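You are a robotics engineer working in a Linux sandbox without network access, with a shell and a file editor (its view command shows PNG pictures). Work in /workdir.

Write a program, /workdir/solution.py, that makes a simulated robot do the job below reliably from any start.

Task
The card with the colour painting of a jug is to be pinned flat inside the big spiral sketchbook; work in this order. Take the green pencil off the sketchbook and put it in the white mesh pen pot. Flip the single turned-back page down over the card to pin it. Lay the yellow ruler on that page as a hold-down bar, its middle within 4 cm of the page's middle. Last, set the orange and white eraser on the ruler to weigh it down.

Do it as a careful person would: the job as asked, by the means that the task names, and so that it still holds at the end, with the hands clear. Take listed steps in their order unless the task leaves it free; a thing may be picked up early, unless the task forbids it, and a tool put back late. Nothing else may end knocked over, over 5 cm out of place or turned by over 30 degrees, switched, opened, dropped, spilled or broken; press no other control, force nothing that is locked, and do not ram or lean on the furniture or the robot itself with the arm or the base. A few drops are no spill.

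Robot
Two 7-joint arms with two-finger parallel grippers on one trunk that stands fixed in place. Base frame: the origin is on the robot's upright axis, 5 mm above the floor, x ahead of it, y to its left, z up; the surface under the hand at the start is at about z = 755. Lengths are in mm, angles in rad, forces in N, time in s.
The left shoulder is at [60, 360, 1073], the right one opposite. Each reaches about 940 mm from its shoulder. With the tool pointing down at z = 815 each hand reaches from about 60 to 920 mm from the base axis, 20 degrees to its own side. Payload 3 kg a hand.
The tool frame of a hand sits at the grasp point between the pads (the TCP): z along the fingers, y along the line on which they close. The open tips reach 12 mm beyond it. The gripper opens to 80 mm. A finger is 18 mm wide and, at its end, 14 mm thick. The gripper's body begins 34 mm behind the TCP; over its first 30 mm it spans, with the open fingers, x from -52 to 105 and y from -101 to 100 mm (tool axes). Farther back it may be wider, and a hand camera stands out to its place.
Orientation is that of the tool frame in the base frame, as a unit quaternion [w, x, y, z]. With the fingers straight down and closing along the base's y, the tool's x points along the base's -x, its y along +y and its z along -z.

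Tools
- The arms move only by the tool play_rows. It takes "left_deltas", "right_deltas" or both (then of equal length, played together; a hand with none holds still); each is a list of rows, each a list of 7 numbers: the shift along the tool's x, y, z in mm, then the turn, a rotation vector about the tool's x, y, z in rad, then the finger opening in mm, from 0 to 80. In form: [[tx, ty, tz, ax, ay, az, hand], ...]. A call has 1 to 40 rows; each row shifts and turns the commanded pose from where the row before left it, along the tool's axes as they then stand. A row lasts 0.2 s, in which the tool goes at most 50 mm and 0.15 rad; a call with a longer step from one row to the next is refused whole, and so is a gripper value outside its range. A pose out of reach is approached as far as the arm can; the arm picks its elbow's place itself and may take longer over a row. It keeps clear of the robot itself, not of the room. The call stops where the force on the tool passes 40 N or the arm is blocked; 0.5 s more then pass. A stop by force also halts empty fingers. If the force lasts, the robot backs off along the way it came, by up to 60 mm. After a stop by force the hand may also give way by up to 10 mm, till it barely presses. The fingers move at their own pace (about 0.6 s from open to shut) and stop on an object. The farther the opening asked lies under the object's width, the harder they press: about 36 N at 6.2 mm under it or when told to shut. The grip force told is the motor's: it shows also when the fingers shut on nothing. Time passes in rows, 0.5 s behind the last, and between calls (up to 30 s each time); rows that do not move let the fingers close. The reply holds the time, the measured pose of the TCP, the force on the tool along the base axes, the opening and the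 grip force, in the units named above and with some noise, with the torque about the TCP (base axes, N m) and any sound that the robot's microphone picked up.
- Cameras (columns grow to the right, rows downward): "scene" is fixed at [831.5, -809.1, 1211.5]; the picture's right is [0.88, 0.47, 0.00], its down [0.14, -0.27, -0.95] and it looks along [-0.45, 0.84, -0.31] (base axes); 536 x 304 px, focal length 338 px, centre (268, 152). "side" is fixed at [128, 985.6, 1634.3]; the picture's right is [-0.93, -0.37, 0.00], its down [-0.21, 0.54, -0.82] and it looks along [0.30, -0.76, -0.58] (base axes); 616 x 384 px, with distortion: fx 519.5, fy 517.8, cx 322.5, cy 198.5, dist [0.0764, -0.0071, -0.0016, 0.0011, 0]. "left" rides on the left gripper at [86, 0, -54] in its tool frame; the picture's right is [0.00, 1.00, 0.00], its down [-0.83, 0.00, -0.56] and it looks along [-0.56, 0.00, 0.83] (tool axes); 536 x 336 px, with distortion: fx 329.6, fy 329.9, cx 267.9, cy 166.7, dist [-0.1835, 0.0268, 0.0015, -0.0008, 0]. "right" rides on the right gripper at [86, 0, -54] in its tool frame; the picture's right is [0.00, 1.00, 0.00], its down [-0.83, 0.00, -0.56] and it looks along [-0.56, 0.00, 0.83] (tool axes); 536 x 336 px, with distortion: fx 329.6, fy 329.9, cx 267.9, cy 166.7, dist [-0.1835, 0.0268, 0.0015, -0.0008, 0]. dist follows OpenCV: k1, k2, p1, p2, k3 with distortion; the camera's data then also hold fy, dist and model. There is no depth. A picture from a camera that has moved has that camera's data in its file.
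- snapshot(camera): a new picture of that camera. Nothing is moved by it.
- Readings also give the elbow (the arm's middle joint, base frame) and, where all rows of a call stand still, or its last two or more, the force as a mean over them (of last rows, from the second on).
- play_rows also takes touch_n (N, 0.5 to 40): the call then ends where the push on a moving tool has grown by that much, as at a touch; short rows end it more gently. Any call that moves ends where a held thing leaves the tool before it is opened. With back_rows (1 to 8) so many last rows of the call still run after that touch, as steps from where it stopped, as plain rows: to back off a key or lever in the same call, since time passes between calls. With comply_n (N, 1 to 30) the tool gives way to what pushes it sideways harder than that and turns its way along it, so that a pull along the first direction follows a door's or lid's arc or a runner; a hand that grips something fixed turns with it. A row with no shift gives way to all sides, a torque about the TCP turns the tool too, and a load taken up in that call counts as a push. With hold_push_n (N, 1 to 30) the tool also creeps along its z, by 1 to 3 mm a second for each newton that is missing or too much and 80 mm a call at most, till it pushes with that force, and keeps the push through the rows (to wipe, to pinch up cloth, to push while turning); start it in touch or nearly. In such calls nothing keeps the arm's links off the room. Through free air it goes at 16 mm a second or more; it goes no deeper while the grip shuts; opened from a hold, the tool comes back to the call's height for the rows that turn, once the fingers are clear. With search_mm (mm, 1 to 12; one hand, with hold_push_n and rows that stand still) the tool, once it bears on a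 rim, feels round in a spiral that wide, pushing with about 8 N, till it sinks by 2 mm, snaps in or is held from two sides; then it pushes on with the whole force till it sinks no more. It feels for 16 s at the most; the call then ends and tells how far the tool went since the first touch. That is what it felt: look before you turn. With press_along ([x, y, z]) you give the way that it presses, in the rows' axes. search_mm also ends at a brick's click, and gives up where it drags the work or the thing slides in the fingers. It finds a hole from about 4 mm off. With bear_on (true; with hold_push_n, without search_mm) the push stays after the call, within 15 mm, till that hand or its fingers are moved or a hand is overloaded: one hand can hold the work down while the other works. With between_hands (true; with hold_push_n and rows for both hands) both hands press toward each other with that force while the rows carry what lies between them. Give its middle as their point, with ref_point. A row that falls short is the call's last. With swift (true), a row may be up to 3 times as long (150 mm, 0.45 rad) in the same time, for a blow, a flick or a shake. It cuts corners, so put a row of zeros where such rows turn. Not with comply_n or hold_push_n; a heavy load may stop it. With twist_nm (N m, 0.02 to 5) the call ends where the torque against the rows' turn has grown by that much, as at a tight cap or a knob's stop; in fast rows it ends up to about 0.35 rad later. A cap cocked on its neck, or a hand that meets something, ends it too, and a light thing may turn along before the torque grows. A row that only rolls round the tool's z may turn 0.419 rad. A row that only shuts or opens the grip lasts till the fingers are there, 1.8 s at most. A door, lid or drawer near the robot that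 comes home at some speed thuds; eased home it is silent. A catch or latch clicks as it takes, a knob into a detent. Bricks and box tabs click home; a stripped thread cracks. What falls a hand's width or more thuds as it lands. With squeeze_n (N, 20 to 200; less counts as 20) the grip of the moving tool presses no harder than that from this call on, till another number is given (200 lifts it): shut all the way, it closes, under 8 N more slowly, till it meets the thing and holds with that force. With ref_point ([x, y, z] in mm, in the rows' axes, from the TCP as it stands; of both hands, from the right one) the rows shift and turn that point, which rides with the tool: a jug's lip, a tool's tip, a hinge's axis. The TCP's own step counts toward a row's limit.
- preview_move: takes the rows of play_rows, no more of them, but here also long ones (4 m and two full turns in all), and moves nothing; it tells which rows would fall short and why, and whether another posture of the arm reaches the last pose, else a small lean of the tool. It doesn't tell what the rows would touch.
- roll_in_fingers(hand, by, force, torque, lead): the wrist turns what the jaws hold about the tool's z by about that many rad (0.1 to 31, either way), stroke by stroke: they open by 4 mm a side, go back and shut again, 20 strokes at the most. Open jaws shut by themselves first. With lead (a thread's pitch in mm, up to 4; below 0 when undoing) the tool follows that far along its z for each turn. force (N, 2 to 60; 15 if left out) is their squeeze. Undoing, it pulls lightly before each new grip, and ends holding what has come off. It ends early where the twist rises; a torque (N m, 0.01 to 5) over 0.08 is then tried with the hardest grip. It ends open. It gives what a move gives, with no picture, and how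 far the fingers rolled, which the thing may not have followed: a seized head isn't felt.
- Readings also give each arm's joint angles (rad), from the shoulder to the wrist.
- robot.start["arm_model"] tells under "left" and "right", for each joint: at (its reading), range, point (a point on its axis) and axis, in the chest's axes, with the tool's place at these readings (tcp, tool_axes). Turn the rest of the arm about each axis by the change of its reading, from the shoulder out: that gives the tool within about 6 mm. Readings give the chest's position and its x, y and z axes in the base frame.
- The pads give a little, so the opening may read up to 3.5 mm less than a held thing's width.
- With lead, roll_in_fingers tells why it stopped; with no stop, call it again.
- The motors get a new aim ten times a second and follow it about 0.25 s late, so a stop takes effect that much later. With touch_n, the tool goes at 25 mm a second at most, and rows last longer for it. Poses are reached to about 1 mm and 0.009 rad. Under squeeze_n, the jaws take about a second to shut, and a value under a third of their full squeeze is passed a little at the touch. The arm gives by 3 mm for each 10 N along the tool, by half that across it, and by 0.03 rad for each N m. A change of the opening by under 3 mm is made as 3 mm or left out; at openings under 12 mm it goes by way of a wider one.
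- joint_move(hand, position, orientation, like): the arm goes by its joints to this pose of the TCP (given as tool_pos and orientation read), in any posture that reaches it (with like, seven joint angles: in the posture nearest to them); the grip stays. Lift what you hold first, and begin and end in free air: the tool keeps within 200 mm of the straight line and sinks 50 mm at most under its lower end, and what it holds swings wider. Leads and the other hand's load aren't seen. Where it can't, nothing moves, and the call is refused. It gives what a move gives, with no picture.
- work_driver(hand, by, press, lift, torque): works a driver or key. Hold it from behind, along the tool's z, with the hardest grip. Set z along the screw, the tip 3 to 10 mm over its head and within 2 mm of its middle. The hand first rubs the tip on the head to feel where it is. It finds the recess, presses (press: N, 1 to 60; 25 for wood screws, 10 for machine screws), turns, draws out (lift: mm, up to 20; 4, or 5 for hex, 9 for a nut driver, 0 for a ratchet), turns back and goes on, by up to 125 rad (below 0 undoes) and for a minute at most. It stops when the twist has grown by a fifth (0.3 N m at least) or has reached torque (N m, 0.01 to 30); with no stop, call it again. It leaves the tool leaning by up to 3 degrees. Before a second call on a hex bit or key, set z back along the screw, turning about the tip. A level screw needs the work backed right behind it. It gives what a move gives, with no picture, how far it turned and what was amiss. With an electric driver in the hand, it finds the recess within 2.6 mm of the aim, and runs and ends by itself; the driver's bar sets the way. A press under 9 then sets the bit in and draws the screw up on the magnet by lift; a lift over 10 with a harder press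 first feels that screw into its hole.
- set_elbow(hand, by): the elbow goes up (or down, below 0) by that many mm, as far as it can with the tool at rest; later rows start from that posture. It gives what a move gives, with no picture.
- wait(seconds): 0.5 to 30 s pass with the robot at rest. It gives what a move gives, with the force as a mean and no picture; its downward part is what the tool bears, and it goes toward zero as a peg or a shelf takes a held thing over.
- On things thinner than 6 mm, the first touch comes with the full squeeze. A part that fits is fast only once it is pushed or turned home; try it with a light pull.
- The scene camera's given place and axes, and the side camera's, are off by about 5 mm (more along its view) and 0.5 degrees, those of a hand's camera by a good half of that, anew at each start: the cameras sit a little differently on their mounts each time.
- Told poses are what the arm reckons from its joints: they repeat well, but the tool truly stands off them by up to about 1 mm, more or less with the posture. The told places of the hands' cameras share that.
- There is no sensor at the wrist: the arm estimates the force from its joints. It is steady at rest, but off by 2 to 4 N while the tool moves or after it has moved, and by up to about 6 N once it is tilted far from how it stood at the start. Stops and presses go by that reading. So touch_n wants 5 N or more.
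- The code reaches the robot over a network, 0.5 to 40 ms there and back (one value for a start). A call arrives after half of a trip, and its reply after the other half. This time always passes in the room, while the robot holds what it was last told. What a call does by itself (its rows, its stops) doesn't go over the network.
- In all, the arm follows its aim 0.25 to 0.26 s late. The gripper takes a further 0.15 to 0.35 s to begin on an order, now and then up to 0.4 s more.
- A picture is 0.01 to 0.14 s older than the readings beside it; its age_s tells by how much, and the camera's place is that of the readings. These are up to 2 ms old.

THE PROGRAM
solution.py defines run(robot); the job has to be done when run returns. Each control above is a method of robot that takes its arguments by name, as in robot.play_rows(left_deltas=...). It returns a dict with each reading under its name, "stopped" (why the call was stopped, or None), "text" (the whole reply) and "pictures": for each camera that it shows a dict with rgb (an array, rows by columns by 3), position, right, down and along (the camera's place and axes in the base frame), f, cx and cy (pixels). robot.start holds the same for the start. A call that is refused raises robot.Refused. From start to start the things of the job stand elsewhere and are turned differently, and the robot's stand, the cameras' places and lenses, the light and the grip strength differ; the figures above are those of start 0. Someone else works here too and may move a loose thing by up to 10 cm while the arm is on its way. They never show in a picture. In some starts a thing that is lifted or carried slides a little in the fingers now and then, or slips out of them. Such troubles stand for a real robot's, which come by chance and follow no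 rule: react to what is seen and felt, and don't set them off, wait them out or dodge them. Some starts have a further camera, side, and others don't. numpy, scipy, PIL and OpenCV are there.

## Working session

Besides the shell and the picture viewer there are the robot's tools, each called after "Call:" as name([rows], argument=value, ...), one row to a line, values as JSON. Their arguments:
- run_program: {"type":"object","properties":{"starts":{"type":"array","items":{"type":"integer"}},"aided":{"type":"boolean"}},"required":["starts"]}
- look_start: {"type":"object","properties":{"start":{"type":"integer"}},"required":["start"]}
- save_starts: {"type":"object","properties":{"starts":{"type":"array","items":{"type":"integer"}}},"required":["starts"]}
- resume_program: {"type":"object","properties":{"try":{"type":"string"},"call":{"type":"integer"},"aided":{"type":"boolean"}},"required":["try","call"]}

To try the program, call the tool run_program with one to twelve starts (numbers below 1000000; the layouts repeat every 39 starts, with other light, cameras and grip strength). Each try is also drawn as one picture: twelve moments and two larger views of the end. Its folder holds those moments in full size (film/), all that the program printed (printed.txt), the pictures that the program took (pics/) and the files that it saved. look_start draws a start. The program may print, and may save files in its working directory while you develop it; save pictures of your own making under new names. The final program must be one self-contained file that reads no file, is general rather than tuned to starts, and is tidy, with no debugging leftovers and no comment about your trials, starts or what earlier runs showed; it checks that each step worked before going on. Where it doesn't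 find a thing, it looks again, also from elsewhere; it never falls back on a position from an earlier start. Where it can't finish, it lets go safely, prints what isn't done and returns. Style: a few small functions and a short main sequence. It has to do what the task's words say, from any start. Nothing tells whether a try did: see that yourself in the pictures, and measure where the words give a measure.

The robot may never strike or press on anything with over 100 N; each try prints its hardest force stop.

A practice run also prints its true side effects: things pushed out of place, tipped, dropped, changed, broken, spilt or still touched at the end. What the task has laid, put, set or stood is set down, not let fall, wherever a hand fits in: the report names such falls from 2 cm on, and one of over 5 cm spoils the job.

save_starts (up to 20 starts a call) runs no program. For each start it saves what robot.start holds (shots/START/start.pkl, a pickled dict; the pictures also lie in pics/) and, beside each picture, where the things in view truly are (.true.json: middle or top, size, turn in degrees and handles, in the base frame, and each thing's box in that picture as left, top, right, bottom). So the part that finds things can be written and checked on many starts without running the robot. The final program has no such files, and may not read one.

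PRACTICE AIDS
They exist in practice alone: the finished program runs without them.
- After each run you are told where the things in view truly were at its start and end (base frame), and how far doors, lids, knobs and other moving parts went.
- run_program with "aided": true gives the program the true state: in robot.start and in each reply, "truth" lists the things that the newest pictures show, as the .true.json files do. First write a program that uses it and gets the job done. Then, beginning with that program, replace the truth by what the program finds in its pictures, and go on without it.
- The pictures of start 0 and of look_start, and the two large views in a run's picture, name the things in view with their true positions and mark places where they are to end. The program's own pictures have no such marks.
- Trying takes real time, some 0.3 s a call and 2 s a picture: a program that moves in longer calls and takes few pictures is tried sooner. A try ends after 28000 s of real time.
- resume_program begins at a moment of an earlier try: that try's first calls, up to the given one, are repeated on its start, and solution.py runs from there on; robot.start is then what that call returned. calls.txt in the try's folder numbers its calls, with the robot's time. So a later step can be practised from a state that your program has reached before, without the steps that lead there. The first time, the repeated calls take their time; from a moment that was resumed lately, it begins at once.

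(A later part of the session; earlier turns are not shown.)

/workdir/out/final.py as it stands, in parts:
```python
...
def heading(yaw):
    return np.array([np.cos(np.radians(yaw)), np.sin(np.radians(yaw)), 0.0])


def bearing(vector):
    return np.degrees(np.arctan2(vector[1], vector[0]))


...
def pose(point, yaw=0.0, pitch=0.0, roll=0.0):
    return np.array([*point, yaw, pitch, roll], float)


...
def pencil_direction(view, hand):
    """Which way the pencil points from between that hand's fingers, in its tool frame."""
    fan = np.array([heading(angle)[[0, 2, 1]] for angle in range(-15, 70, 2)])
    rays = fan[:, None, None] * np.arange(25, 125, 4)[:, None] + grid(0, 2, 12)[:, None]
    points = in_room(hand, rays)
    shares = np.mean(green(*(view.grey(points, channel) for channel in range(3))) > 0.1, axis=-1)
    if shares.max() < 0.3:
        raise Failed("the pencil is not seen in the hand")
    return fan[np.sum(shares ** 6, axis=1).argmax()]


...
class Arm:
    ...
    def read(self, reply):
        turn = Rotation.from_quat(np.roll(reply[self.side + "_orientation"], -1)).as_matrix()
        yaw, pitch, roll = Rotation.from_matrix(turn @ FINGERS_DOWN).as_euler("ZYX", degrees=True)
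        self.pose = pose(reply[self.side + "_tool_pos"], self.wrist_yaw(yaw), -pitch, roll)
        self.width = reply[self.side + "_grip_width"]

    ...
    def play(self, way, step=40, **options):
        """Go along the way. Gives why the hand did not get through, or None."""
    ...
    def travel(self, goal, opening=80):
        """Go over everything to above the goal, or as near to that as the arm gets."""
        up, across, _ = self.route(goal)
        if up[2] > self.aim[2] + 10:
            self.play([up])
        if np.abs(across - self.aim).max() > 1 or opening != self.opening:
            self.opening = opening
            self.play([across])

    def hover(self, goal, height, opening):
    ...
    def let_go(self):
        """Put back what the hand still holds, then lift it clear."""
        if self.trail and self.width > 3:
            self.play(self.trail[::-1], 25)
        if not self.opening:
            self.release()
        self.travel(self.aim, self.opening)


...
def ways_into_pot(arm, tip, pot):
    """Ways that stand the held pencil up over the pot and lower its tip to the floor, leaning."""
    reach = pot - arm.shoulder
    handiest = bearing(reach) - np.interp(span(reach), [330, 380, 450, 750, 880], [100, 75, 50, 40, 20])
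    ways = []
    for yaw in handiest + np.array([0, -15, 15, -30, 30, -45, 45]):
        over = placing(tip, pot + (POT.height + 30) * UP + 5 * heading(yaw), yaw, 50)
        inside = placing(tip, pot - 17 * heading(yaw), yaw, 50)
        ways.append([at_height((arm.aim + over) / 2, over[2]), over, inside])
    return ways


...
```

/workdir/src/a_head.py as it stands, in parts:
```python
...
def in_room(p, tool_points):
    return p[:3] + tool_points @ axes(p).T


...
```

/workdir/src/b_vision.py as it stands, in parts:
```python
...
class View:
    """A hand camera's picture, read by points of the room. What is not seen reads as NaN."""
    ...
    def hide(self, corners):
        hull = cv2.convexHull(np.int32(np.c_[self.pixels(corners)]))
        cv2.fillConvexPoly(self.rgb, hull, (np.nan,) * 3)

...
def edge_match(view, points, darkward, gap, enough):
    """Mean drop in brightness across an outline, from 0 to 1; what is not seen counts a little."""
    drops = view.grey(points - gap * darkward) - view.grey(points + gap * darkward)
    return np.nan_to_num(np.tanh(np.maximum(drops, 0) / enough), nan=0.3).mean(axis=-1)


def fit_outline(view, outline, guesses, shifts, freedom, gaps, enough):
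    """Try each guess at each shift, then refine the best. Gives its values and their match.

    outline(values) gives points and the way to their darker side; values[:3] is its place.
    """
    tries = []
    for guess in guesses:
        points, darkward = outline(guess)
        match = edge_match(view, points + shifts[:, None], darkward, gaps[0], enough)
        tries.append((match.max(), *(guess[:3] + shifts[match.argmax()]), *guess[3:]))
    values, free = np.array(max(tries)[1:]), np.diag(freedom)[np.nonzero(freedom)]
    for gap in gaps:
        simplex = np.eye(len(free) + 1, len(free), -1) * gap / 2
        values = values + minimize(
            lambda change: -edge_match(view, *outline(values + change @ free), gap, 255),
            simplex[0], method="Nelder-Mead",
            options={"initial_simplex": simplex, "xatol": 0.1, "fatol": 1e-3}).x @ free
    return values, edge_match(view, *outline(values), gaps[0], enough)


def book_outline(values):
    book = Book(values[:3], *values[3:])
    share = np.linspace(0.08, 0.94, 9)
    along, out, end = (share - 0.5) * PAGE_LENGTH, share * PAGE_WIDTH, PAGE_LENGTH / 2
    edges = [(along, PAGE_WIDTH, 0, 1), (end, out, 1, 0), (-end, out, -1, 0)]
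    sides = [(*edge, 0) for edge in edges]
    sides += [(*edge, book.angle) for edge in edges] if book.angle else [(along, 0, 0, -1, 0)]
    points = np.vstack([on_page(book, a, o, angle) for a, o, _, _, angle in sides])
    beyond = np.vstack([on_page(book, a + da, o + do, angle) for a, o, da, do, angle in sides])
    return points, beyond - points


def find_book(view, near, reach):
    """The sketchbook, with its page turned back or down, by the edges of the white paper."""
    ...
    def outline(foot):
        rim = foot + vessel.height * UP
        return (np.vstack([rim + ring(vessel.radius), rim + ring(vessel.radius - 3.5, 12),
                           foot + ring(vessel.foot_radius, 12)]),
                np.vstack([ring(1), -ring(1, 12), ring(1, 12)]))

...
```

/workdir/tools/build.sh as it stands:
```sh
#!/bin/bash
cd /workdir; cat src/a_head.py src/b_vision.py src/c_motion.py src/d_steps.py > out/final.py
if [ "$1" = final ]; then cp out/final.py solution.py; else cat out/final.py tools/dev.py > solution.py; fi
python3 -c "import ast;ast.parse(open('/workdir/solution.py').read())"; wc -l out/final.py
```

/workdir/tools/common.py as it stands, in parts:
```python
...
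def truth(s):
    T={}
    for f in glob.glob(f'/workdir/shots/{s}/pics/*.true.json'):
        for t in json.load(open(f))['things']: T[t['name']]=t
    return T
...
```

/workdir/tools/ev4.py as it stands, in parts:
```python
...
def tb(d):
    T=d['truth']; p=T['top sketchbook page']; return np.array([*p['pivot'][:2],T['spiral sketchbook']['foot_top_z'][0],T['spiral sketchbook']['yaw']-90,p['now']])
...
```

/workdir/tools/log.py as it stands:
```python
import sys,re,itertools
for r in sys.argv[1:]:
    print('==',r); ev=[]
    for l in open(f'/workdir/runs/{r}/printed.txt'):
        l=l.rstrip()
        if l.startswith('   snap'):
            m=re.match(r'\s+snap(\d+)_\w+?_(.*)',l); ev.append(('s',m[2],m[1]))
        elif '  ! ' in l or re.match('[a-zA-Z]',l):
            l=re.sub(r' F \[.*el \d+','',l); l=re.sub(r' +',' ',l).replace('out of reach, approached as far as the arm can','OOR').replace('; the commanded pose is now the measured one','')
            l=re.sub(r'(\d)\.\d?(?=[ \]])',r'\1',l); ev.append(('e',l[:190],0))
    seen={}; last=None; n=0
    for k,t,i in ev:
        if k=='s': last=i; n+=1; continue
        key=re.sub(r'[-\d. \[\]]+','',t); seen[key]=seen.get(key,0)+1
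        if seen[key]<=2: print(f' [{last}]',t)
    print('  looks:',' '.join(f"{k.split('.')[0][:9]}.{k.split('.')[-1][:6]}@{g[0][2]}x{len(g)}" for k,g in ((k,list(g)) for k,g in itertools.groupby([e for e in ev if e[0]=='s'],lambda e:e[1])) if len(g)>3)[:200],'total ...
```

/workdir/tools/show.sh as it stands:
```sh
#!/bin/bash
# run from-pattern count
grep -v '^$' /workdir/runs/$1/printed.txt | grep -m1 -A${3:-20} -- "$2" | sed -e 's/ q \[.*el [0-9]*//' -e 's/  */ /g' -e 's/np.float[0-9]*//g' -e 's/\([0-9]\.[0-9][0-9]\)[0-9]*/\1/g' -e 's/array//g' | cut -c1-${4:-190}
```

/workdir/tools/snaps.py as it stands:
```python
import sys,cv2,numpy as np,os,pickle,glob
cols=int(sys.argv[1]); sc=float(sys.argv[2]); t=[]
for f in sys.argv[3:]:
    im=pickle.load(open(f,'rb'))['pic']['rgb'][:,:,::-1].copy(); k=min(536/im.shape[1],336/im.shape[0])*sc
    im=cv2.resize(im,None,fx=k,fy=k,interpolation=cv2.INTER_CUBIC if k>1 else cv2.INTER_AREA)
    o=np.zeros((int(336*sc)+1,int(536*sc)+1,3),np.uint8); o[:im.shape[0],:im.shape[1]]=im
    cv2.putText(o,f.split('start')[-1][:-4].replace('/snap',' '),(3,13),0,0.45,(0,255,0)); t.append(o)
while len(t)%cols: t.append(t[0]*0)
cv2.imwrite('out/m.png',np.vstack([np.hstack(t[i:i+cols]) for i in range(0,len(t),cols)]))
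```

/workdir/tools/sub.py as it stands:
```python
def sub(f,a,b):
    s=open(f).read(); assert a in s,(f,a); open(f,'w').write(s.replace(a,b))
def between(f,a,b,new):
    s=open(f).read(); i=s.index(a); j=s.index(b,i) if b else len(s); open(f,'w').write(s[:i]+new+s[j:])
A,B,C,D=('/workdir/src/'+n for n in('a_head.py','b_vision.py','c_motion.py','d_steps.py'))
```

```bash
cd /workdir && rm -rf /tmp/src_020; cp -r src /tmp/src_020; python3 tools/log.py $(ls runs | grep ^020) | grep -v 'heard thud\|held thing left the tool$\|looks:\|Done'; for r in $(ls runs | grep ^020); do echo $r $(grep -h '^[a-z_]*: .*left the tool' runs/$r/printed.txt | cut -d: -f1); done
```

```text
== 020_start13
== 020_start14
== 020_start20
== 020_start26
 [11] pot_pencil: the pencil is no longer where it was seen
 [20] turn_page: out of reach
 [29] 127 t190 r lay_ruler.pick_up.touch_down aim [ 357 -482 743 -26 0 0 ] err [-0 -1 22 0 -0 0] ! stopped in row 16 (right hand): the force on the tool passed its limit at 40 N (the readings are 
== 020_start3
== 020_start34
== 020_start35
 [32] set_eraser: the eraser is no longer where it was seen
== 020_start36
 [23] lay_ruler: the fingers did not close on the thing
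== 020_start37
 [11] pot_pencil: the pencil is no longer where it was seen
 [16] pot_pencil: the pencil is not seen in the hand
 [16] 71 t117 l let_go aim [627 212 775 91 -20 0 ] err [ 3 1 122 -0 0 -0] ! stopped in row 40 (left hand): the force on the tool passed its limit at 45 N (the readings are from after the stop)
 [30] turn_page: out of reach
== 020_start38
== 020_start5
 [11] 48 t72 l pot_pencil.deepen_grip.touch_down aim [410 243 745 88 -20 0 ] err [-0 0 22 0 -0 -0 ] ! stopped in row 14 (left hand): the force on the tool passed its limit at 40 N (the readings ar
== 020_start8
020_start13
020_start14 lay_ruler
020_start20 lay_ruler lay_ruler lay_ruler set_eraser
020_start26
020_start3
020_start34
020_start35
020_start36
020_start37 lay_ruler lay_ruler
020_start38
020_start5
020_start8 pot_pencil lay_ruler
```

```bash
cd /workdir && grep 'turn_page' runs/020_start26/printed.txt | grep -v snap | sed 's/  */ /g' | cut -c1-210; echo; grep 'turn_page' runs/020_start37/printed.txt | grep -v snap | sed 's/  */ /g' | cut -c1-210; echo; grep 'turn_page aim' runs/020_start35/printed.txt | sed 's/  */ /g' | cut -c1-210; echo;  tools/show.sh 020_start37 'deepen_grip' 26 190
```

```text
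86 t127.1 l turn_page.sketchbook.park aim [ 340. 640. 1145. 45. 0. 0.] err [-2. 0.3 -0.1 0.2 -0.1 -0.3] F [0.2, -0.1, -0.5] w 79.9 q [ 0. -0.7 -0.7 2.4 -0.4 1.4 0.4] el 1359 
87 t131.2 r turn_page.sketchbook aim [ 405.7 -113.9 1179.9 0. -16. 0. ] err [-1.4 -0.7 -0.8 -0. 0.1 -0.1] F [0.4, 2.2, 1.6] w 79.7 q [ 0.1 -0.3 0.4 2.1 0.2 1.6 0.4] el 1398 
91 t136.3 r turn_page aim [ 372.6 -370.9 985. 2.2 0. 28. ] err [-0.2 -0.3 0.3 0.1 0.1 -0.3] F [1.4, 2.3, 0.3] w 43.7 q [-0. -0.6 -0.2 2.8 0.4 1. -0.5] el 1384 
 ! heard thud turn_page 144.9
93 t146.2 r turn_page aim [345.7 70.8 841.3 2.2 0. -22. ] err [-1.5 -0.1 -2.3 -0.1 0.2 -0.3] F [-0.8, 0.3, 2.0] w 43.7 q [ 0.4 0.6 0.7 2.1 -0.6 1.1 1.4] el 1308 
94 t148.5 r turn_page aim [345.2 82.8 790.1 2.2 0. -22. ] err [-1.5 -1.5 1.5 0.1 0.3 -0. ] F [-1.3, -7.0, 16.4] w 42.2 q [ 0.4 0.7 0.6 2. -0.7 1.1 1.5] el 1277 
95 t152.9 r turn_page aim [344.6 99.5 783.4 2.2 0. -22. ] err [ 0.3 -1.9 7.4 -0. 0.3 0.5] F [-0.6, -10.9, 27.5] w 41.0 q [ 0.5 0.7 0.6 1.9 -0.7 1.1 1.5] el 1269 ! 
turn_page: out of reach
98 t157.7 r turn_page.sketchbook aim [ 405.1 -121.2 1193.7 0. -16. 0. ] err [ 0.8 -0.8 -0.6 0.2 0.1 -0.2] F [0.6, 1.4, 0.4] w 79.7 q [ 0. -0.3 0.5 2. 0.2 1.7 0.4] el 1396 
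101 t161.4 r turn_page.sketchbook aim [ 400.5 -73.4 1181.5 0. -16. 0. ] err [ 1.1 -0.9 -0.5 0.4 -0.3 0.1] F [0.8, 0.6, 1.3] w 79.7 q [ 0. -0.3 0.5 2. 0.3 1.6 0.5] el 1397 

152 t245.9 l turn_page.sketchbook.park aim [ 340. 640. 1145. 45. 0. 0.] err [ 1. 1.4 -0.8 -0.2 -0.4 -0.3] F [0.1, -1.9, -1.9] w 80.1 q [-0.1 -0.6 -0.6 2.4 -0.3 1.3 0.3] el 1373 
153 t250.4 r turn_page.sketchbook aim [ 444.5 -45.8 1185.7 0. -16. 0. ] err [-2.4 -0.4 4. 0. 0.6 0.4] F [-1.6, 1.0, 2.9] w 79.9 q [ 0.2 -0.1 0.4 1.8 0.2 1.6 0.6] el 1394 
157 t255.4 r turn_page aim [ 409.9 -272.8 985. 1.4 0. 28. ] err [-0.6 1.1 3. -0.2 0.5 0.2] F [0.1, 0.4, 3.0] w 43.9 q [ 0.1 -0.5 -0. 2.8 0.6 0.9 -0.4] el 1393 
158 t263.9 r turn_page aim [559.7 151.8 839.5 1.4 0. -22. ] err [0.7 2.1 5.9 0.1 0.3 0.2] F [-0.6, 2.5, 1.3] w 43.9 q [ 0.7 1. 0.3 1. -0.5 1.4 1. ] el 1168 ! 
turn_page: out of reach
160 t267.3 r turn_page.sketchbook aim [ 446.5 -47.8 1183.6 0. -16. 0. ] err [-0.4 0.2 -0.3 0. 0.4 0.4] F [-1.5, 0.7, 3.0] w 79.9 q [ 0.2 -0.1 0.4 1.8 0.2 1.6 0.6] el 1394 

82 t127.1 r turn_page aim [ 414. -220.9 985. 2.4 0. 28. ] err [-0.1 0.9 1. 0.4 -0. 0. ] F [-2.2, 1.3, 2.2] w 44.1 q [ 0.2 -0.4 0. 2.8 0.7 0.8 -0.3] el 1396 
83 t136.3 r turn_page aim [386.2 200.9 855.3 2.4 0. -22. ] err [-0.4 0. 1.5 -0. 0.3 -0. ] F [0.5, -0.4, 3.5] w 44.1 q [ 0.8 0.8 0.5 1.4 -0.5 1.3 1.3] el 1236 
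84 t138.5 r turn_page aim [385.7 211.1 809. 2.4 0. -22. ] err [-0. 1. 1.2 0.1 0.3 -0. ] F [0.9, 0.3, 0.3] w 44.1 q [ 0.8 0.9 0.4 1.4 -0.5 1.3 1.3] el 1204 
85 t142.8 r turn_page aim [385. 227.8 802.3 2.4 0. -22. ] err [-0.3 -0.1 2. -0. 0.2 -0. ] F [0.1, 0.3, 1.4] w 44.1 q [ 0.8 1. 0.4 1.3 -0.5 1.3 1.3] el 1187 

59 t85.7 l pot_pencil.deepen_grip aim [627.8 212.5 785.2 91.5 -20. 0. ] err [-0.4 0.7 -0.1 0.1 0.1 0. ] F [-1.0, -1.4, -0.5] w 6.0 
60 t86.8 l pot_pencil.deepen_grip aim [627.8 212.5 785.2 91.5 -20. 0. ] err [-0.4 0.7 -0.1 0.1 0.1 0. ] F [-1.0, -1.4, -0.4] w 19.9 
61 t90.1 l pot_pencil.deepen_grip.touch_down aim [627.8 212.5 750.5 91.5 -20. 0. ] err [ 0.1 0.2 21.6 0.1 0.1 0. ] F [0.7, -1.4, 1.7] w 19.9 touch
62 t90.8 l pot_pencil.deepen_grip.touch_down aim [627.8 212.5 776.1 91.5 -20. 0. ] err [-0.3 0.4 0. 0.1 0.1 0. ] F [0.4, -1.2, -0.9] w 19.9 
63 t91.5 l pot_pencil.deepen_grip.touch_down aim [627.8 212.5 775.1 91.5 -20. 0. ] err [-0. 0.6 0. 0.1 0.1 0. ] F [0.4, -0.8, -0.7] w 19.9 
64 t92.6 l pot_pencil.deepen_grip aim [627.8 212.5 775.1 91.5 -20. 0. ] err [-0. 0.6 0. 0.1 0.1 0. ] F [0.4, -0.9, -0.7] w 6.5 
65 t93.9 l pot_pencil aim [627.8 212.5 925.1 91.5 -20. 0. ] err [-0.3 1. -0.7 0.3 0.1 0.1] F [-0.3, -0.8, -1.8] w 6.5 
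67 t101.6 l pot_pencil aim [ 437.4 293.7 1019. -82. 50. 0. ] err [-0.2 0.7 0.7 -0.1 0.3 -0.3] F [-0.2, -1.5, 0.2] w 6.6 
68 t107.3 r pot_pencil.check_from_side aim [ 362.4 48.3 1092.5 77.2 29.3 0. ] err [-2.8 -0.1 1.9 0.4 0.1 -0.3] F [1.6, -0.8, 1.5] w 79.9 
 snap16_right_pot_pencil.check_from_side
 fit_outline [] -> (([431.3, 341.6, 757.5]), (0.81)) 0.0s
pot_pencil: the pencil is not seen in the hand
71 t117.0 l let_go aim [627.8 212.5 775.1 91.5 -20. 0. ] err [ 3.1 1.7 122.5 -0.3 0. -0.2] F [-0.1, -1.6, 1.7] w 6.6 ! stopped in row 40 (left hand): the force on the tool passed its limit a
72 t118.1 l let_go aim [630.9 214.2 897.6 91.2 -20. -0.2] err [ 0.6 0.9 -0.1 0. 0. 0. ] F [0.5, -2.2, 0.1] w 28.6 
73 t119.2 l let_go aim [630.9 214.2 985. 91.2 -20. -0.2] err [ 0.2 0.8 -0.1 0. 0. 0. ] F [0.2, -2.9, -1.5] w 28.6 
74 t124.9 r pot_pencil.pencil_in_pot.pot.park aim [ 340. -640. 1145. -45. 0. 0.] err [-0.3 0.9 1.8 0.1 0.1 0.4] F [-1.0, 0.7, 1.2] w 79.9 
75 t128.2 l pot_pencil.pencil_in_pot.pot aim [ 400.9 346.7 1069.3 0. -16. 0. ] err [-0.3 -0.5 0.2 0.2 -0.1 0.3] F [0.6, -1.6, 0.4] w 80.1 
 snap17_left_pot_pencil.pencil_in_pot.pot
 fit_outline [] -> (([429.4, 346.6, 757.5]), (0.82)) 0.1s
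 snap18_left_pot_pencil.pencil_in_pot
80 t133.2 l pot_pencil.take_pencil_by_end.pencil aim [ 394. 57.5 1004.7 0. -16. 0. ] err [ 1. 0.4 0.1 0.4 -0.1 0.2] F [0.0, -0.5, 0.5] w 80.1 
 snap19_left_pot_pencil.take_pencil_by_end.pencil
 find_bar [403.6 57.5 770.5] -> None 0.0s
83 t137.5 l pot_pencil.take_pencil_by_end.pencil aim [ 352. 380. 1186.5 0. -16. 0. ] err [ 0.7 -0.2 0.5 0.3 -0.1 0.3] F [0.5, -1.1, -1.0] w 80.1 
 snap20_left_pot_pencil.take_pencil_by_end.pencil
 find_bar [410. 380. 757.5] -> Bar(centre=([637.4, 290. , 757.5]), yaw=(85.18), length=(127.37), width=(9.12)) 0.0s
86 t141.6 l pot_pencil.take_pencil_by_end.pencil aim [627.8 290. 992.4 0. -16. 0. ] err [-0.2 1.1 0.7 0.4 -0.1 0.2] F [0.3, -1.0, -0.4] w 80.1 
```

```bash
cd /workdir && rm -f out/m.png; python3 tools/snaps.py 2 1.1 runs/020_start37/snap16*pkl runs/020_start26/snap2[01]*pkl runs/020_start37/snap31*pkl; grep -A2 'snap2[01]' runs/020_start26/printed.txt | cut -c1-150; sed -n '91,97p' runs/020_start26/calls.txt; for r in $(ls runs | grep '^0\(14\|18\|20\)'); do echo -n "$r "; grep 'turn_page aim\|thud turn_page' runs/$r/printed.txt | sed -e 's/.*thud.*/THUD/' -e 's/^\([0-9]*\) t\([0-9.]*\).*F \(\[[^]]*\]\).*/\1 \3/' | tr '\n' ' '; echo; done
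```

```text
   snap20_right_turn_page.sketchbook
      fit_outline [] -> (array([ 463.1, -121.2,  764.7,    2.2,  168. ]), np.float32(0.91703826)) 0.7s
      fit_outline [] -> (array([ 463. , -113.9,  749.6,    2.5,    0. ]), np.float32(0.8053239)) 0.3s
--
   snap21_right_turn_page.sketchbook
      fit_outline [] -> (array([457.9, -73.7, 753.2,   1.5, 164. ]), np.float32(0.55620164)) 0.8s
      fit_outline [] -> (array([458.5, -73.4, 752.6,   1.6,   0. ]), np.float32(0.99683625)) 0.2s
91 136.3 s play_rows
92 144.9 s play_rows
93 146.2 s play_rows
94 148.5 s play_rows
95 152.9 s play_rows
96 154.5 s play_rows
97 155.4 s play_rows
014_start1 93 [0.7, 2.4, -2.0] 94 [0.9, -0.5, -0.8] 95 [0.7, -1.0, 3.4] 96 [0.2, -0.7, -0.6] 
014_start10 77 [-0.4, 1.0, 0.1] 78 [0.3, -1.9, -0.8] 79 [-1.0, 0.3, 0.8] THUD 80 [0.2, -1.0, 0.3] 
014_start11 104 [-1.4, 1.6, 0.4] 105 [1.1, -0.5, 0.6] 106 [0.5, -0.3, 0.7] 107 [0.3, -1.5, 0.4] 
014_start12 72 [-1.1, -0.6, -2.0] 73 [-0.8, -0.2, -1.2] 74 [0.7, -0.5, -1.0] THUD 75 [-1.5, -1.1, -0.3] 
014_start15 77 [1.2, 0.1, 2.0] 79 [1.2, 1.0, 2.2] 80 [0.5, 2.6, 0.6] THUD 81 [0.8, 2.7, 0.5] 
014_start16 
014_start17 139 [-1.8, 0.6, -3.5] 141 [-1.8, -0.9, 0.8] 142 [-1.4, -1.3, 0.6] 143 [-1.4, -0.4, 0.8] 
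014_start18 126 [-0.7, 1.1, -0.1] 127 [1.6, 0.2, 0.5] 128 [2.3, 0.4, -0.8] 129 [1.2, 0.5, 0.6] 
014_start2 80 [1.9, -0.9, 1.8] 82 [0.8, -2.8, 2.6] 83 [0.4, -2.9, 3.4] THUD 84 [0.4, -1.6, 1.4] 
014_start21 77 [-2.1, -2.5, 0.1] 78 [2.0, -0.3, 1.4] 79 [2.4, -2.2, 0.4] THUD 80 [-0.2, -2.0, 1.2] 
014_start22 71 [-0.9, -1.4, 1.6] 72 [-1.9, -0.9, 1.9] 73 [-2.6, -1.8, 1.2] THUD 74 [-1.6, -2.1, 1.2] 
014_start9 71 [0.6, 0.8, -1.4] 72 [-3.0, -0.7, -0.3] 73 [-2.7, -4.2, 6.5] 74 [-1.4, -0.8, -2.8] 
018_start16 86 [1.8, 1.2, 0.4] 88 [-0.4, -0.1, 1.2] 89 [1.8, -0.2, 1.3] THUD 90 [-0.3, -2.7, -0.5] 
018_start19 70 [0.8, 0.1, 0.6] 71 [1.9, -2.1, 2.1] 72 [-0.4, -0.5, 2.4] 73 [-0.6, -3.1, 0.6] 
018_start23 
018_start24 78 [0.3, -0.2, 1.1] 79 [-0.2, -0.2, 0.9] 80 [0.7, -0.4, 2.4] THUD 81 [-0.1, -0.4, 1.4] 
018_start25 84 [0.6, -2.4, 1.1] 85 [-0.7, 1.7, 0.0] 86 [-0.8, 0.9, 5.0] 87 [-1.2, 1.5, -0.2] 
018_start27 70 [0.4, -0.5, 0.9] 71 [-0.9, 2.6, -2.8] 72 [-2.2, 1.0, -0.5] 73 [-2.2, -1.2, -0.7] 
018_start28 84 [0.3, 0.7, 0.5] 85 [0.3, 0.7, 0.9] 86 [-0.2, 0.7, 1.2] THUD 87 [0.8, -0.2, -0.6] 
018_start29 84 [0.4, 1.4, 0.6] 85 [0.4, -0.2, 0.7] 86 [1.8, 1.1, 1.5] THUD 87 [-0.1, -0.8, 0.8] 
018_start30 87 [0.2, 2.8, -2.1] 89 [-0.7, 0.9, 1.4] 90 [-0.9, 0.1, 1.7] THUD 91 [-0.4, 0.0, 1.0] 
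018_start31 78 [-0.9, 0.8, 1.4] 79 [0.0, 2.6, -1.4] 80 [0.3, 0.4, -2.2] THUD 81 [-0.6, 2.0, -1.5] 
018_start32 78 [2.2, 0.6, 1.6] 79 [0.3, -0.9, 1.4] 80 [-0.1, -1.1, 1.6] 81 [-0.8, -1.1, 1.4] 
018_start33 77 [-0.9, 0.1, -1.1] 78 [0.0, -0.4, 3.3] 79 [2.3, 3.7, 4.6] 80 [0.8, 0.5, 1.9] 
020_start13 77 [-1.8, 0.9, -1.3] 78 [-3.1, -2.5, 0.6] 79 [-4.0, -2.6, 4.4] 80 [-3.1, -2.0, -1.3] 
020_start14 77 [-0.4, 1.5, -1.9] 78 [0.3, 0.2, 1.3] 79 [-1.0, 2.3, 0.0] 80 [0.5, -0.3, -0.6] 
020_start20 77 [0.6, -0.3, 1.3] 78 [2.2, 1.4, 2.6] 79 [2.1, 0.4, 4.3] 80 [2.4, -0.4, 0.3] 
020_start26 91 [1.4, 2.3, 0.3] THUD 93 [-0.8, 0.3, 2.0] 94 [-1.3, -7.0, 16.4] 95 [-0.6, -10.9, 27.5] 
020_start3 77 [-0.2, 0.6, 1.6] 78 [-0.9, -0.6, 0.2] 79 [2.1, 0.2, 0.3] THUD 80 [2.0, -0.5, -0.5] 
020_start34 77 [-0.6, 0.8, 0.8] 78 [0.9, -0.1, 1.7] 79 [-0.5, -0.4, 2.7] THUD 80 [0.3, -1.2, 1.1] 
020_start35 82 [-2.2, 1.3, 2.2] 83 [0.5, -0.4, 3.5] 84 [0.9, 0.3, 0.3] THUD 85 [0.1, 0.3, 1.4] 
020_start36 77 [-2.8, -2.6, -1.6] 78 [-0.8, -0.9, 1.9] 79 [-1.7, -0.1, 3.1] THUD 80 [-0.3, -1.0, 1.4] 
020_start37 157 [0.1, 0.4, 3.0] 158 [-0.6, 2.5, 1.3] 
020_start38 83 [0.7, -1.6, 0.5] 84 [0.5, -0.2, -0.6] 85 [1.5, -0.6, 0.3] THUD 86 [0.8, -2.6, 0.2] 
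020_start5 77 [-1.4, 0.9, -1.5] 79 [-1.9, 0.8, 0.9] 80 [-1.9, -1.9, 4.4] 81 [-1.0, -1.2, 0.8] 
020_start8 144 [-1.3, -1.2, -1.5] 145 [-1.8, -1.0, -1.4] 146 [-2.6, -0.1, -2.5] THUD 147 [-2.1, -0.9, -2.8] 
```

View /workdir/out/m.png

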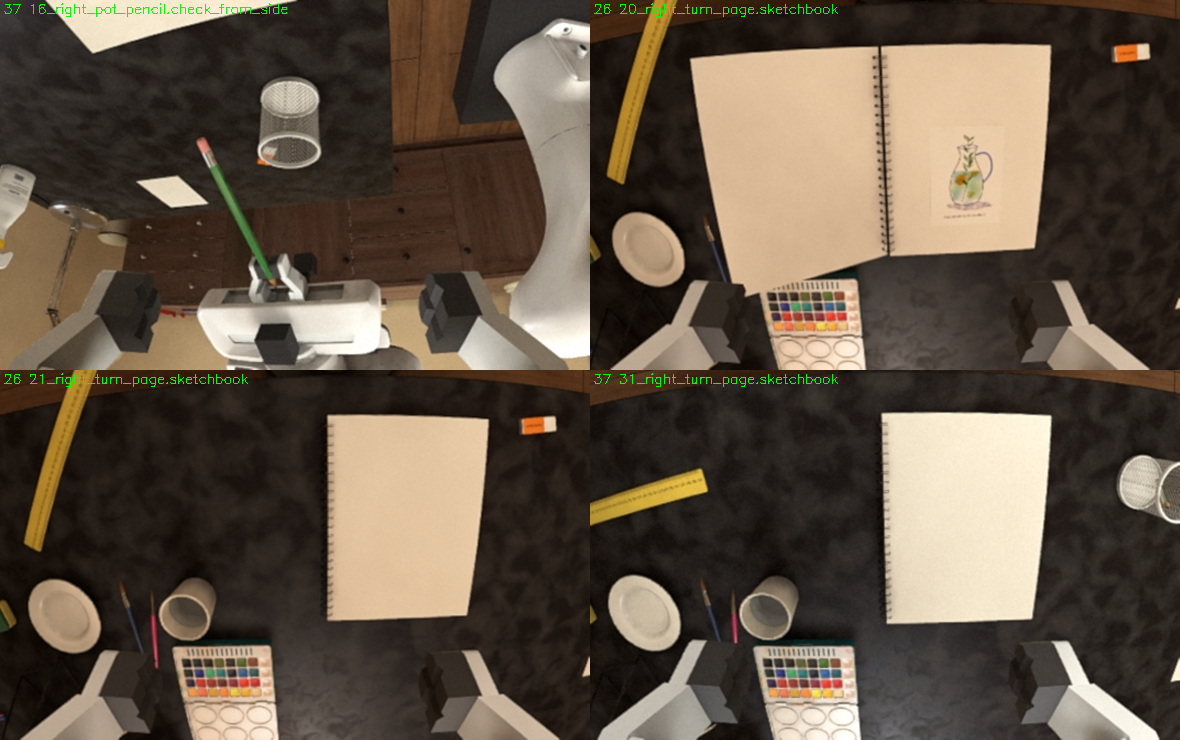

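```bash
cd /workdir && nproc; cat tools/ev4.py | head -30; cat > tools/ev10.py <<'E'
import pickle,glob,re,sys,time
from multiprocessing import Pool
exec(open('/workdir/tools/ev5.py').read().split("\nif __name__")[0])
def load(f):
    d=pickle.load(open(f,'rb')); v=View(d['pic'],d['eye'])
    for side in (-1,1): v.hide(in_room(d['pose'], np.array([(x, side * (d['w'] / 2 + y), z) for x in (-11, 11) for y, z in [(-1, 14), (16, 14), (-1, -14), (18, -6), (34, -34)]])))
    return v
jobs=[]
for r in sorted(glob.glob('runs/01[048]_*')+glob.glob('runs/02*_*')):
    L=open(r+'/printed.txt').read().split('\n'); n=int(r.split('start')[1])
    if n>38: continue
    for pat in ('left_survey.sketchbook','turn_page.sketchbook'):
        for l in L:
            if l.endswith(pat) and 'snap' in l: jobs.append((n,f'{r}/{l.strip()}.pkl')); break
def job(a):
    n,f=a; b=tb({'truth':truth(n)}); out=[]; rng=np.random.default_rng(n); v=load(f)
    for k in range(3):
        t=time.time(); k=find_book(v,b[:3]+rng.normal(0,[5,5,3]),434)
        out.append((f,None if k is None else np.r_[k.centre-b[:3],k.yaw-b[3],k.angle-b[4],time.time()-t]))
    return out
if __name__=='__main__':
    np.set_printoptions(precision=1,suppress=True)
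    R=sum(Pool().map(job,jobs),[]); E=np.array([e for _,e in R if e is not None])
    print(len(R),'none',len(R)-len(E),'median',np.median(E,0),'sd',E.std(0))
    for f,e in R:
        if e is None or abs(e[4])>3.5 or abs(e[1])>6: print(f,e)
E
OMP_NUM_THREADS=1 python3 tools/ev10.py
```

```text
2
import sys,glob,pickle,types,re,time
exec(open('/workdir/out/final.py').read())
np.set_printoptions(precision=1,suppress=True,linewidth=200)
ME={}
def mk(d,eye,hide=True):
    v=View(d['pic'],eye)
    for side in (-1,1) if hide else ():
        v.hide(in_room(d['pose'],np.array([(x,side*(d['w']/2+y),z) for x in(-11,11) for y,z in [(-1,14),(16,14),(-1,-14),(18,-6),(34,-34)]])))
    return v
def load(r,tag,k=-1,hide=True):
    f=sorted(glob.glob(f'{r}/snap*_{tag}.pkl'))[k]
    d=pickle.load(open(f,'rb')); cam=f.split('/')[-1].split('_')[1]
    return mk(d,d['eye'] if 'eye' in d else d['pic']['position']+axes(d['pose'])@ME.get((r,cam),np.zeros(3)),hide),d
def tb(d):
    T=d['truth']; p=T['top sketchbook page']; return np.array([*p['pivot'][:2],T['spiral sketchbook']['foot_top_z'][0],T['spiral sketchbook']['yaw']-90,p['now']])
def tbar(d,th):
    t=d['truth'][th.name]; return Bar(np.array([*t['centre'][:2],t['foot_top_z'][0]]),t['yaw'],0,0)
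if __name__=='__main__':
  for r in sorted(glob.glob('runs/005_*')):
    v,d=load(r,'left_pencillow',hide=False); ME[r,'left']=m=find_mount_error(v,d['pose'],26); print(r[9:],m,end=' ')
    for tag in ('left_survey','right_book','right_shut','right_rulerlaid'):
        try: v,d=load(r,tag)
        except IndexError: continue
        t=time.time(); b=find_book(v,np.r_[tb(d)[:2]+[30,50],755],400); print(tag[-5:],b and np.r_[b.centre,b.yaw,b.angle]-tb(d),end=' ')
    print('%.1fs'%(time.time()-t)); print('   ',end='')
    for tag,th in [('left_pencillow',PENCIL),('right_rulerlow',RULER),('left_eraserlow',ERASER),('left_eraserover',RULER)]:
        v,d=load(r,tag)
        try: print(tag.split('_')[1],sidestep(v,th,tbar(d,th))[:2],end=' ')
        except Failed: print(tag,'FAIL',end=' ')
    for tag,th in [('left_done',RULER),('left_done',ERASER),('right_rulerlaid',RULER),('right_rulersurvey',RULER),('left_survey',PENCIL)]:
261 none 0 median [-1.4 -1.3 -1.7 -0.  -0.3  1.1] sd [1.7 2.1 2.6 0.3 2.8 0.1]
runs/010_start14/snap05_left_survey.sketchbook.pkl [-3.4 -0.5 -2.5 -0.1  4.7  1.2]
runs/010_start8/snap21_right_turn_page.sketchbook.pkl [ 0.  -8.4 13.6 -0.3 18.1  1. ]
runs/014_start1/snap05_left_survey.sketchbook.pkl [-14.3 -13.9  19.5   1.   -1.3   1. ]
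runs/014_start11/snap23_right_turn_page.sketchbook.pkl [-1.6 -6.7 -2.7 -0.1 -1.5  1. ]
runs/014_start11/snap23_right_turn_page.sketchbook.pkl [-1.6 -6.7 -2.8 -0.1 -1.5  1. ]
runs/014_start11/snap23_right_turn_page.sketchbook.pkl [-1.6 -6.8 -2.8 -0.1 -1.6  1. ]
runs/014_start12/snap05_left_survey.sketchbook.pkl [-0.8 -3.2 -1.3 -0.1 10.   1.1]
runs/014_start12/snap05_left_survey.sketchbook.pkl [-0.5 -3.7  0.2 -0.  11.6  1. ]
runs/014_start12/snap17_right_turn_page.sketchbook.pkl [-0.5 -0.2 -0.3 -0.2  5.   1.2]
runs/018_start23/snap05_left_survey.sketchbook.pkl [-2.9  0.6 -0.8 -0.4  3.7  1.1]
runs/018_start25/snap18_right_turn_page.sketchbook.pkl [-3.  -5.1 -6.3  0.3  5.3  1.2]
runs/018_start30/snap05_left_survey.sketchbook.pkl [-0.1  0.4 -0.5 -0.4  7.8  1.1]
runs/018_start30/snap05_left_survey.sketchbook.pkl [-0.2  0.4 -0.6 -0.4  7.8  1.2]
runs/018_start30/snap05_left_survey.sketchbook.pkl [-0.1  0.5 -0.4 -0.4  7.8  1.2]
runs/018_start30/snap19_right_turn_page.sketchbook.pkl [-2.2 -1.6 -0.5 -0.1  3.5  1.2]
runs/018_start31/snap16_right_turn_page.sketchbook.pkl [-1.2 -9.5 12.5 -0.1 17.5  0.9]
runs/018_start31/snap16_right_turn_page.sketchbook.pkl [-1.2 -9.3 12.2 -0.1 17.2  0.8]
runs/018_start33/snap05_left_survey.sketchbook.pkl [-2.  -2.9 -1.9 -0.4  6.3  1.2]
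runs/018_start33/snap05_left_survey.sketchbook.pkl [-1.9 -3.  -2.1 -0.4  6.4  1.1]
runs/020_start13/snap05_left_survey.sketchbook.pkl [-1.3 -0.5 -1.6 -0.6  7.5  1. ]
runs/020_start13/snap05_left_survey.sketchbook.pkl [-1.2 -0.7 -1.6 -0.5  7.6  1.1]
runs/020_start14/snap05_left_survey.sketchbook.pkl [-3.1 -0.  -2.2 -0.1  5.1  1. ]
runs/020_start36/snap16_right_turn_page.sketchbook.pkl [-1.5 -7.4 13.  -0.4 18.   1. ]
runs/020_start37/snap05_left_survey.sketchbook.pkl [-2.7  0.5  0.3  0.4  6.3  1.1]
```

```bash
cd /workdir && PYTHONPATH=tools python3 - <<'E'
from sub import *
between(B,'def fit_outline','def book_outline','''def fit_outline(view, outline, guesses, shifts, freedom, gaps, enough):
    """Try each guess at each shift, then refine the best few. Gives the best values and their match.

    outline(values) gives points and the way to their darker side; values[:3] is its place.
    """
    free = np.diag(freedom)[np.nonzero(freedom)]

    def refined(values):
        for gap in gaps:
            simplex = np.eye(len(free) + 1, len(free), -1) * gap / 2
            values = values + minimize(
                lambda change: -edge_match(view, *outline(values + change @ free), gap, 255),
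                simplex[0], method="Nelder-Mead",
                options={"initial_simplex": simplex, "xatol": 0.1, "fatol": 1e-3}).x @ free
        return values

    tries = []
    for guess in guesses:
        points, darkward = outline(guess)
        match = edge_match(view, points + shifts[:, None], darkward, gaps[0], enough)
        tries.append((match.max(), *(guess[:3] + shifts[match.argmax()]), *guess[3:]))
    best = max((refined(np.array(values)) for _, *values in sorted(tries)[-5:]),
               key=lambda values: edge_match(view, *outline(values), gaps[-1], enough))
    return best, edge_match(view, *outline(best), gaps[0], enough)


''')
E
tools/build.sh; sed -i "s/if e is None or abs(e\[4\])>3.5 or abs(e\[1\])>6/if e is None or abs(e[4])>(12 if 'left' in f else 3) or abs(e[1])>6/" tools/ev10.py; time OMP_NUM_THREADS=1 python3 tools/ev10.py
```

```text
919 out/final.py
261 none 0 median [-1.4 -1.2 -1.9  0.  -0.3  2.4] sd [1.5 1.7 1.3 0.3 0.5 0.1]
runs/014_start11/snap23_right_turn_page.sketchbook.pkl [-1.6 -6.7 -2.7 -0.1 -1.5  2.4]
runs/014_start11/snap23_right_turn_page.sketchbook.pkl [-1.6 -6.7 -2.7 -0.1 -1.5  2.5]
runs/014_start11/snap23_right_turn_page.sketchbook.pkl [-1.6 -6.7 -2.7 -0.1 -1.5  2.4]
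real	5m12.845s
user	9m37.670s
sys	0m38.735s
```

```bash
cd /workdir && PYTHONPATH=tools python3 - <<'E'
from sub import *
sub(B,'range(-15, 70, 2)','range(-15, 120, 2)')
sub(D,'''    ways = []
    for yaw in handiest''','''    pitch = min(80 - bearing(tip[::2]), 50)
    ways = []
    for yaw in handiest''')
sub(D,'''5 * heading(yaw), yaw, 50)''','''5 * heading(yaw), yaw, pitch)''')
sub(D,'''17 * heading(yaw), yaw, 50)''','''17 * heading(yaw), yaw, pitch)''')
sub(C,'''self.play(self.trail[::-1], 25)''','''self.play(self.trail[::-1], 25, touch_n=14)''')
sub(C,'''        if np.abs(across - self.aim).max() > 1 or opening != self.opening:
            self.opening = opening
            self.play([across])
''','''        if np.abs(across - self.aim).max() > 5 or opening != self.opening:
            self.opening = opening
            self.play([across])
            self.aim = np.r_[self.pose[:3], self.aim[3:]]     # long moves drift a little
''')
E
tools/build.sh; python3 - <<'E'
import pickle,glob,re
exec(open('/workdir/out/final.py').read())
for r in sorted(glob.glob('runs/018_*')+glob.glob('runs/020_*')):
    L=open(r+'/printed.txt').read().split('\n'); out=[]
    for i,l in enumerate(L):
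        m=re.match(r'\d+ t[\d.]+ l .* aim \[(.*?)\] err \[(.*?)\]',l)
        if m: hand=np.array(m[1].split(),float)+np.array(m[2].split(),float)
        if 'snap' in l and 'check_from_side' in l:
            d=pickle.load(open(f'{r}/{l.strip()}.pkl','rb'))
            try: out.append(round(bearing(pencil_direction(View(d['pic'],d['eye']),hand)[::2])))
            except Failed: out.append(None)
    print(r[5:],out,end='; ')
E
grep -n 'check_from_side' runs/020_start37/printed.txt | head -2 | cut -c1-60
```

```text
921 out/final.py
018_start16 [21, 21]; 018_start19 [23, 25]; 018_start23 [31, 31, 33]; 018_start24 [19, 19]; 018_start25 [21, 19]; 018_start27 [23]; 018_start28 [21, 21]; 018_start29 [19, 19]; 018_start30 [19, 23, 27]; 018_start31 [19, 17]; 018_start32 [21, 19]; 018_start33 [19, 17]; 020_start13 [19, 17]; 020_start14 [21, 19]; 020_start20 [21, 19]; 020_start26 [19, 19]; 020_start3 [21, 17]; 020_start34 [19, 19]; 020_start35 [21, 19, 19]; 020_start36 [19, 21]; 020_start37 [105, 17, 19]; 020_start38 [19, 23]; 020_start5 [21, 21]; 020_start8 [23, 23, 23]; 71:68 t107.3 r pot_pencil.check_from_side aim [ 362.4   48.3
72:   snap16_right_pot_pencil.check_from_side
```

```bash
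cd /workdir && awk 'length>100{print FILENAME": "FNR": "length": "$0}' src/*.py; python3 -m pyflakes out/final.py 2>&1 | head; rm -f out/m.png; python3 tools/snaps.py 2 0.9 runs/020_start37/snap0[2]*pkl runs/020_start37/snap30*pkl
```

```text
src/b_vision.py: 55: 101:                 yield (Bar(middle + np.r_[np.array(centre) * grain - reach, 0], angle + 90 * (b > a),
src/b_vision.py: 91: 107:                 and (ahead is None or abs((bar.centre - middle) @ ahead + (bar.length - length) / 2) < 18)]
src/b_vision.py: 93: 104:             return (min(bars, key=lambda bar: abs(bar.width - width)).centre - middle) @ across * across
src/b_vision.py: 115: 101:     """Try each guess at each shift, then refine the best few. Gives the best values and their match.
src/c_motion.py: 45: 101:             short = np.linalg.norm((self.pose - part[-1])[:3]) > 6 or "out of reach" in reply["text"]
src/c_motion.py: 202: 103:     """Centre the hand on the thing. As glare may hide it, a second sighting at a place is believed."""
src/c_motion.py: 276: 104:             shifts, key=lambda by: len(grasps(desk, arm, thing, bar._replace(centre=bar.centre + by)))))
src/d_steps.py: 10: 103:             arm.travel(placing(behind_pads, on_page(book, along, angle=book.angle), book.yaw, -20), 26)
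src/d_steps.py: 26: 104:     handiest = bearing(reach) - np.interp(span(reach), [330, 380, 450, 750, 880], [100, 75, 50, 40, 20])
src/d_steps.py: 39: 102:     eye = np.clip(place + 450 * heading(-118), [340, -400, 0], [600, 40, 0]) + (desk.table + 340) * UP
src/d_steps.py: 54: 102:     if abs(wrap(pencil.yaw - outward, 180)) > 35 or ground(desk.book, pencil.centre)[2] == desk.table:
python3.13: No module named pyflakes
```

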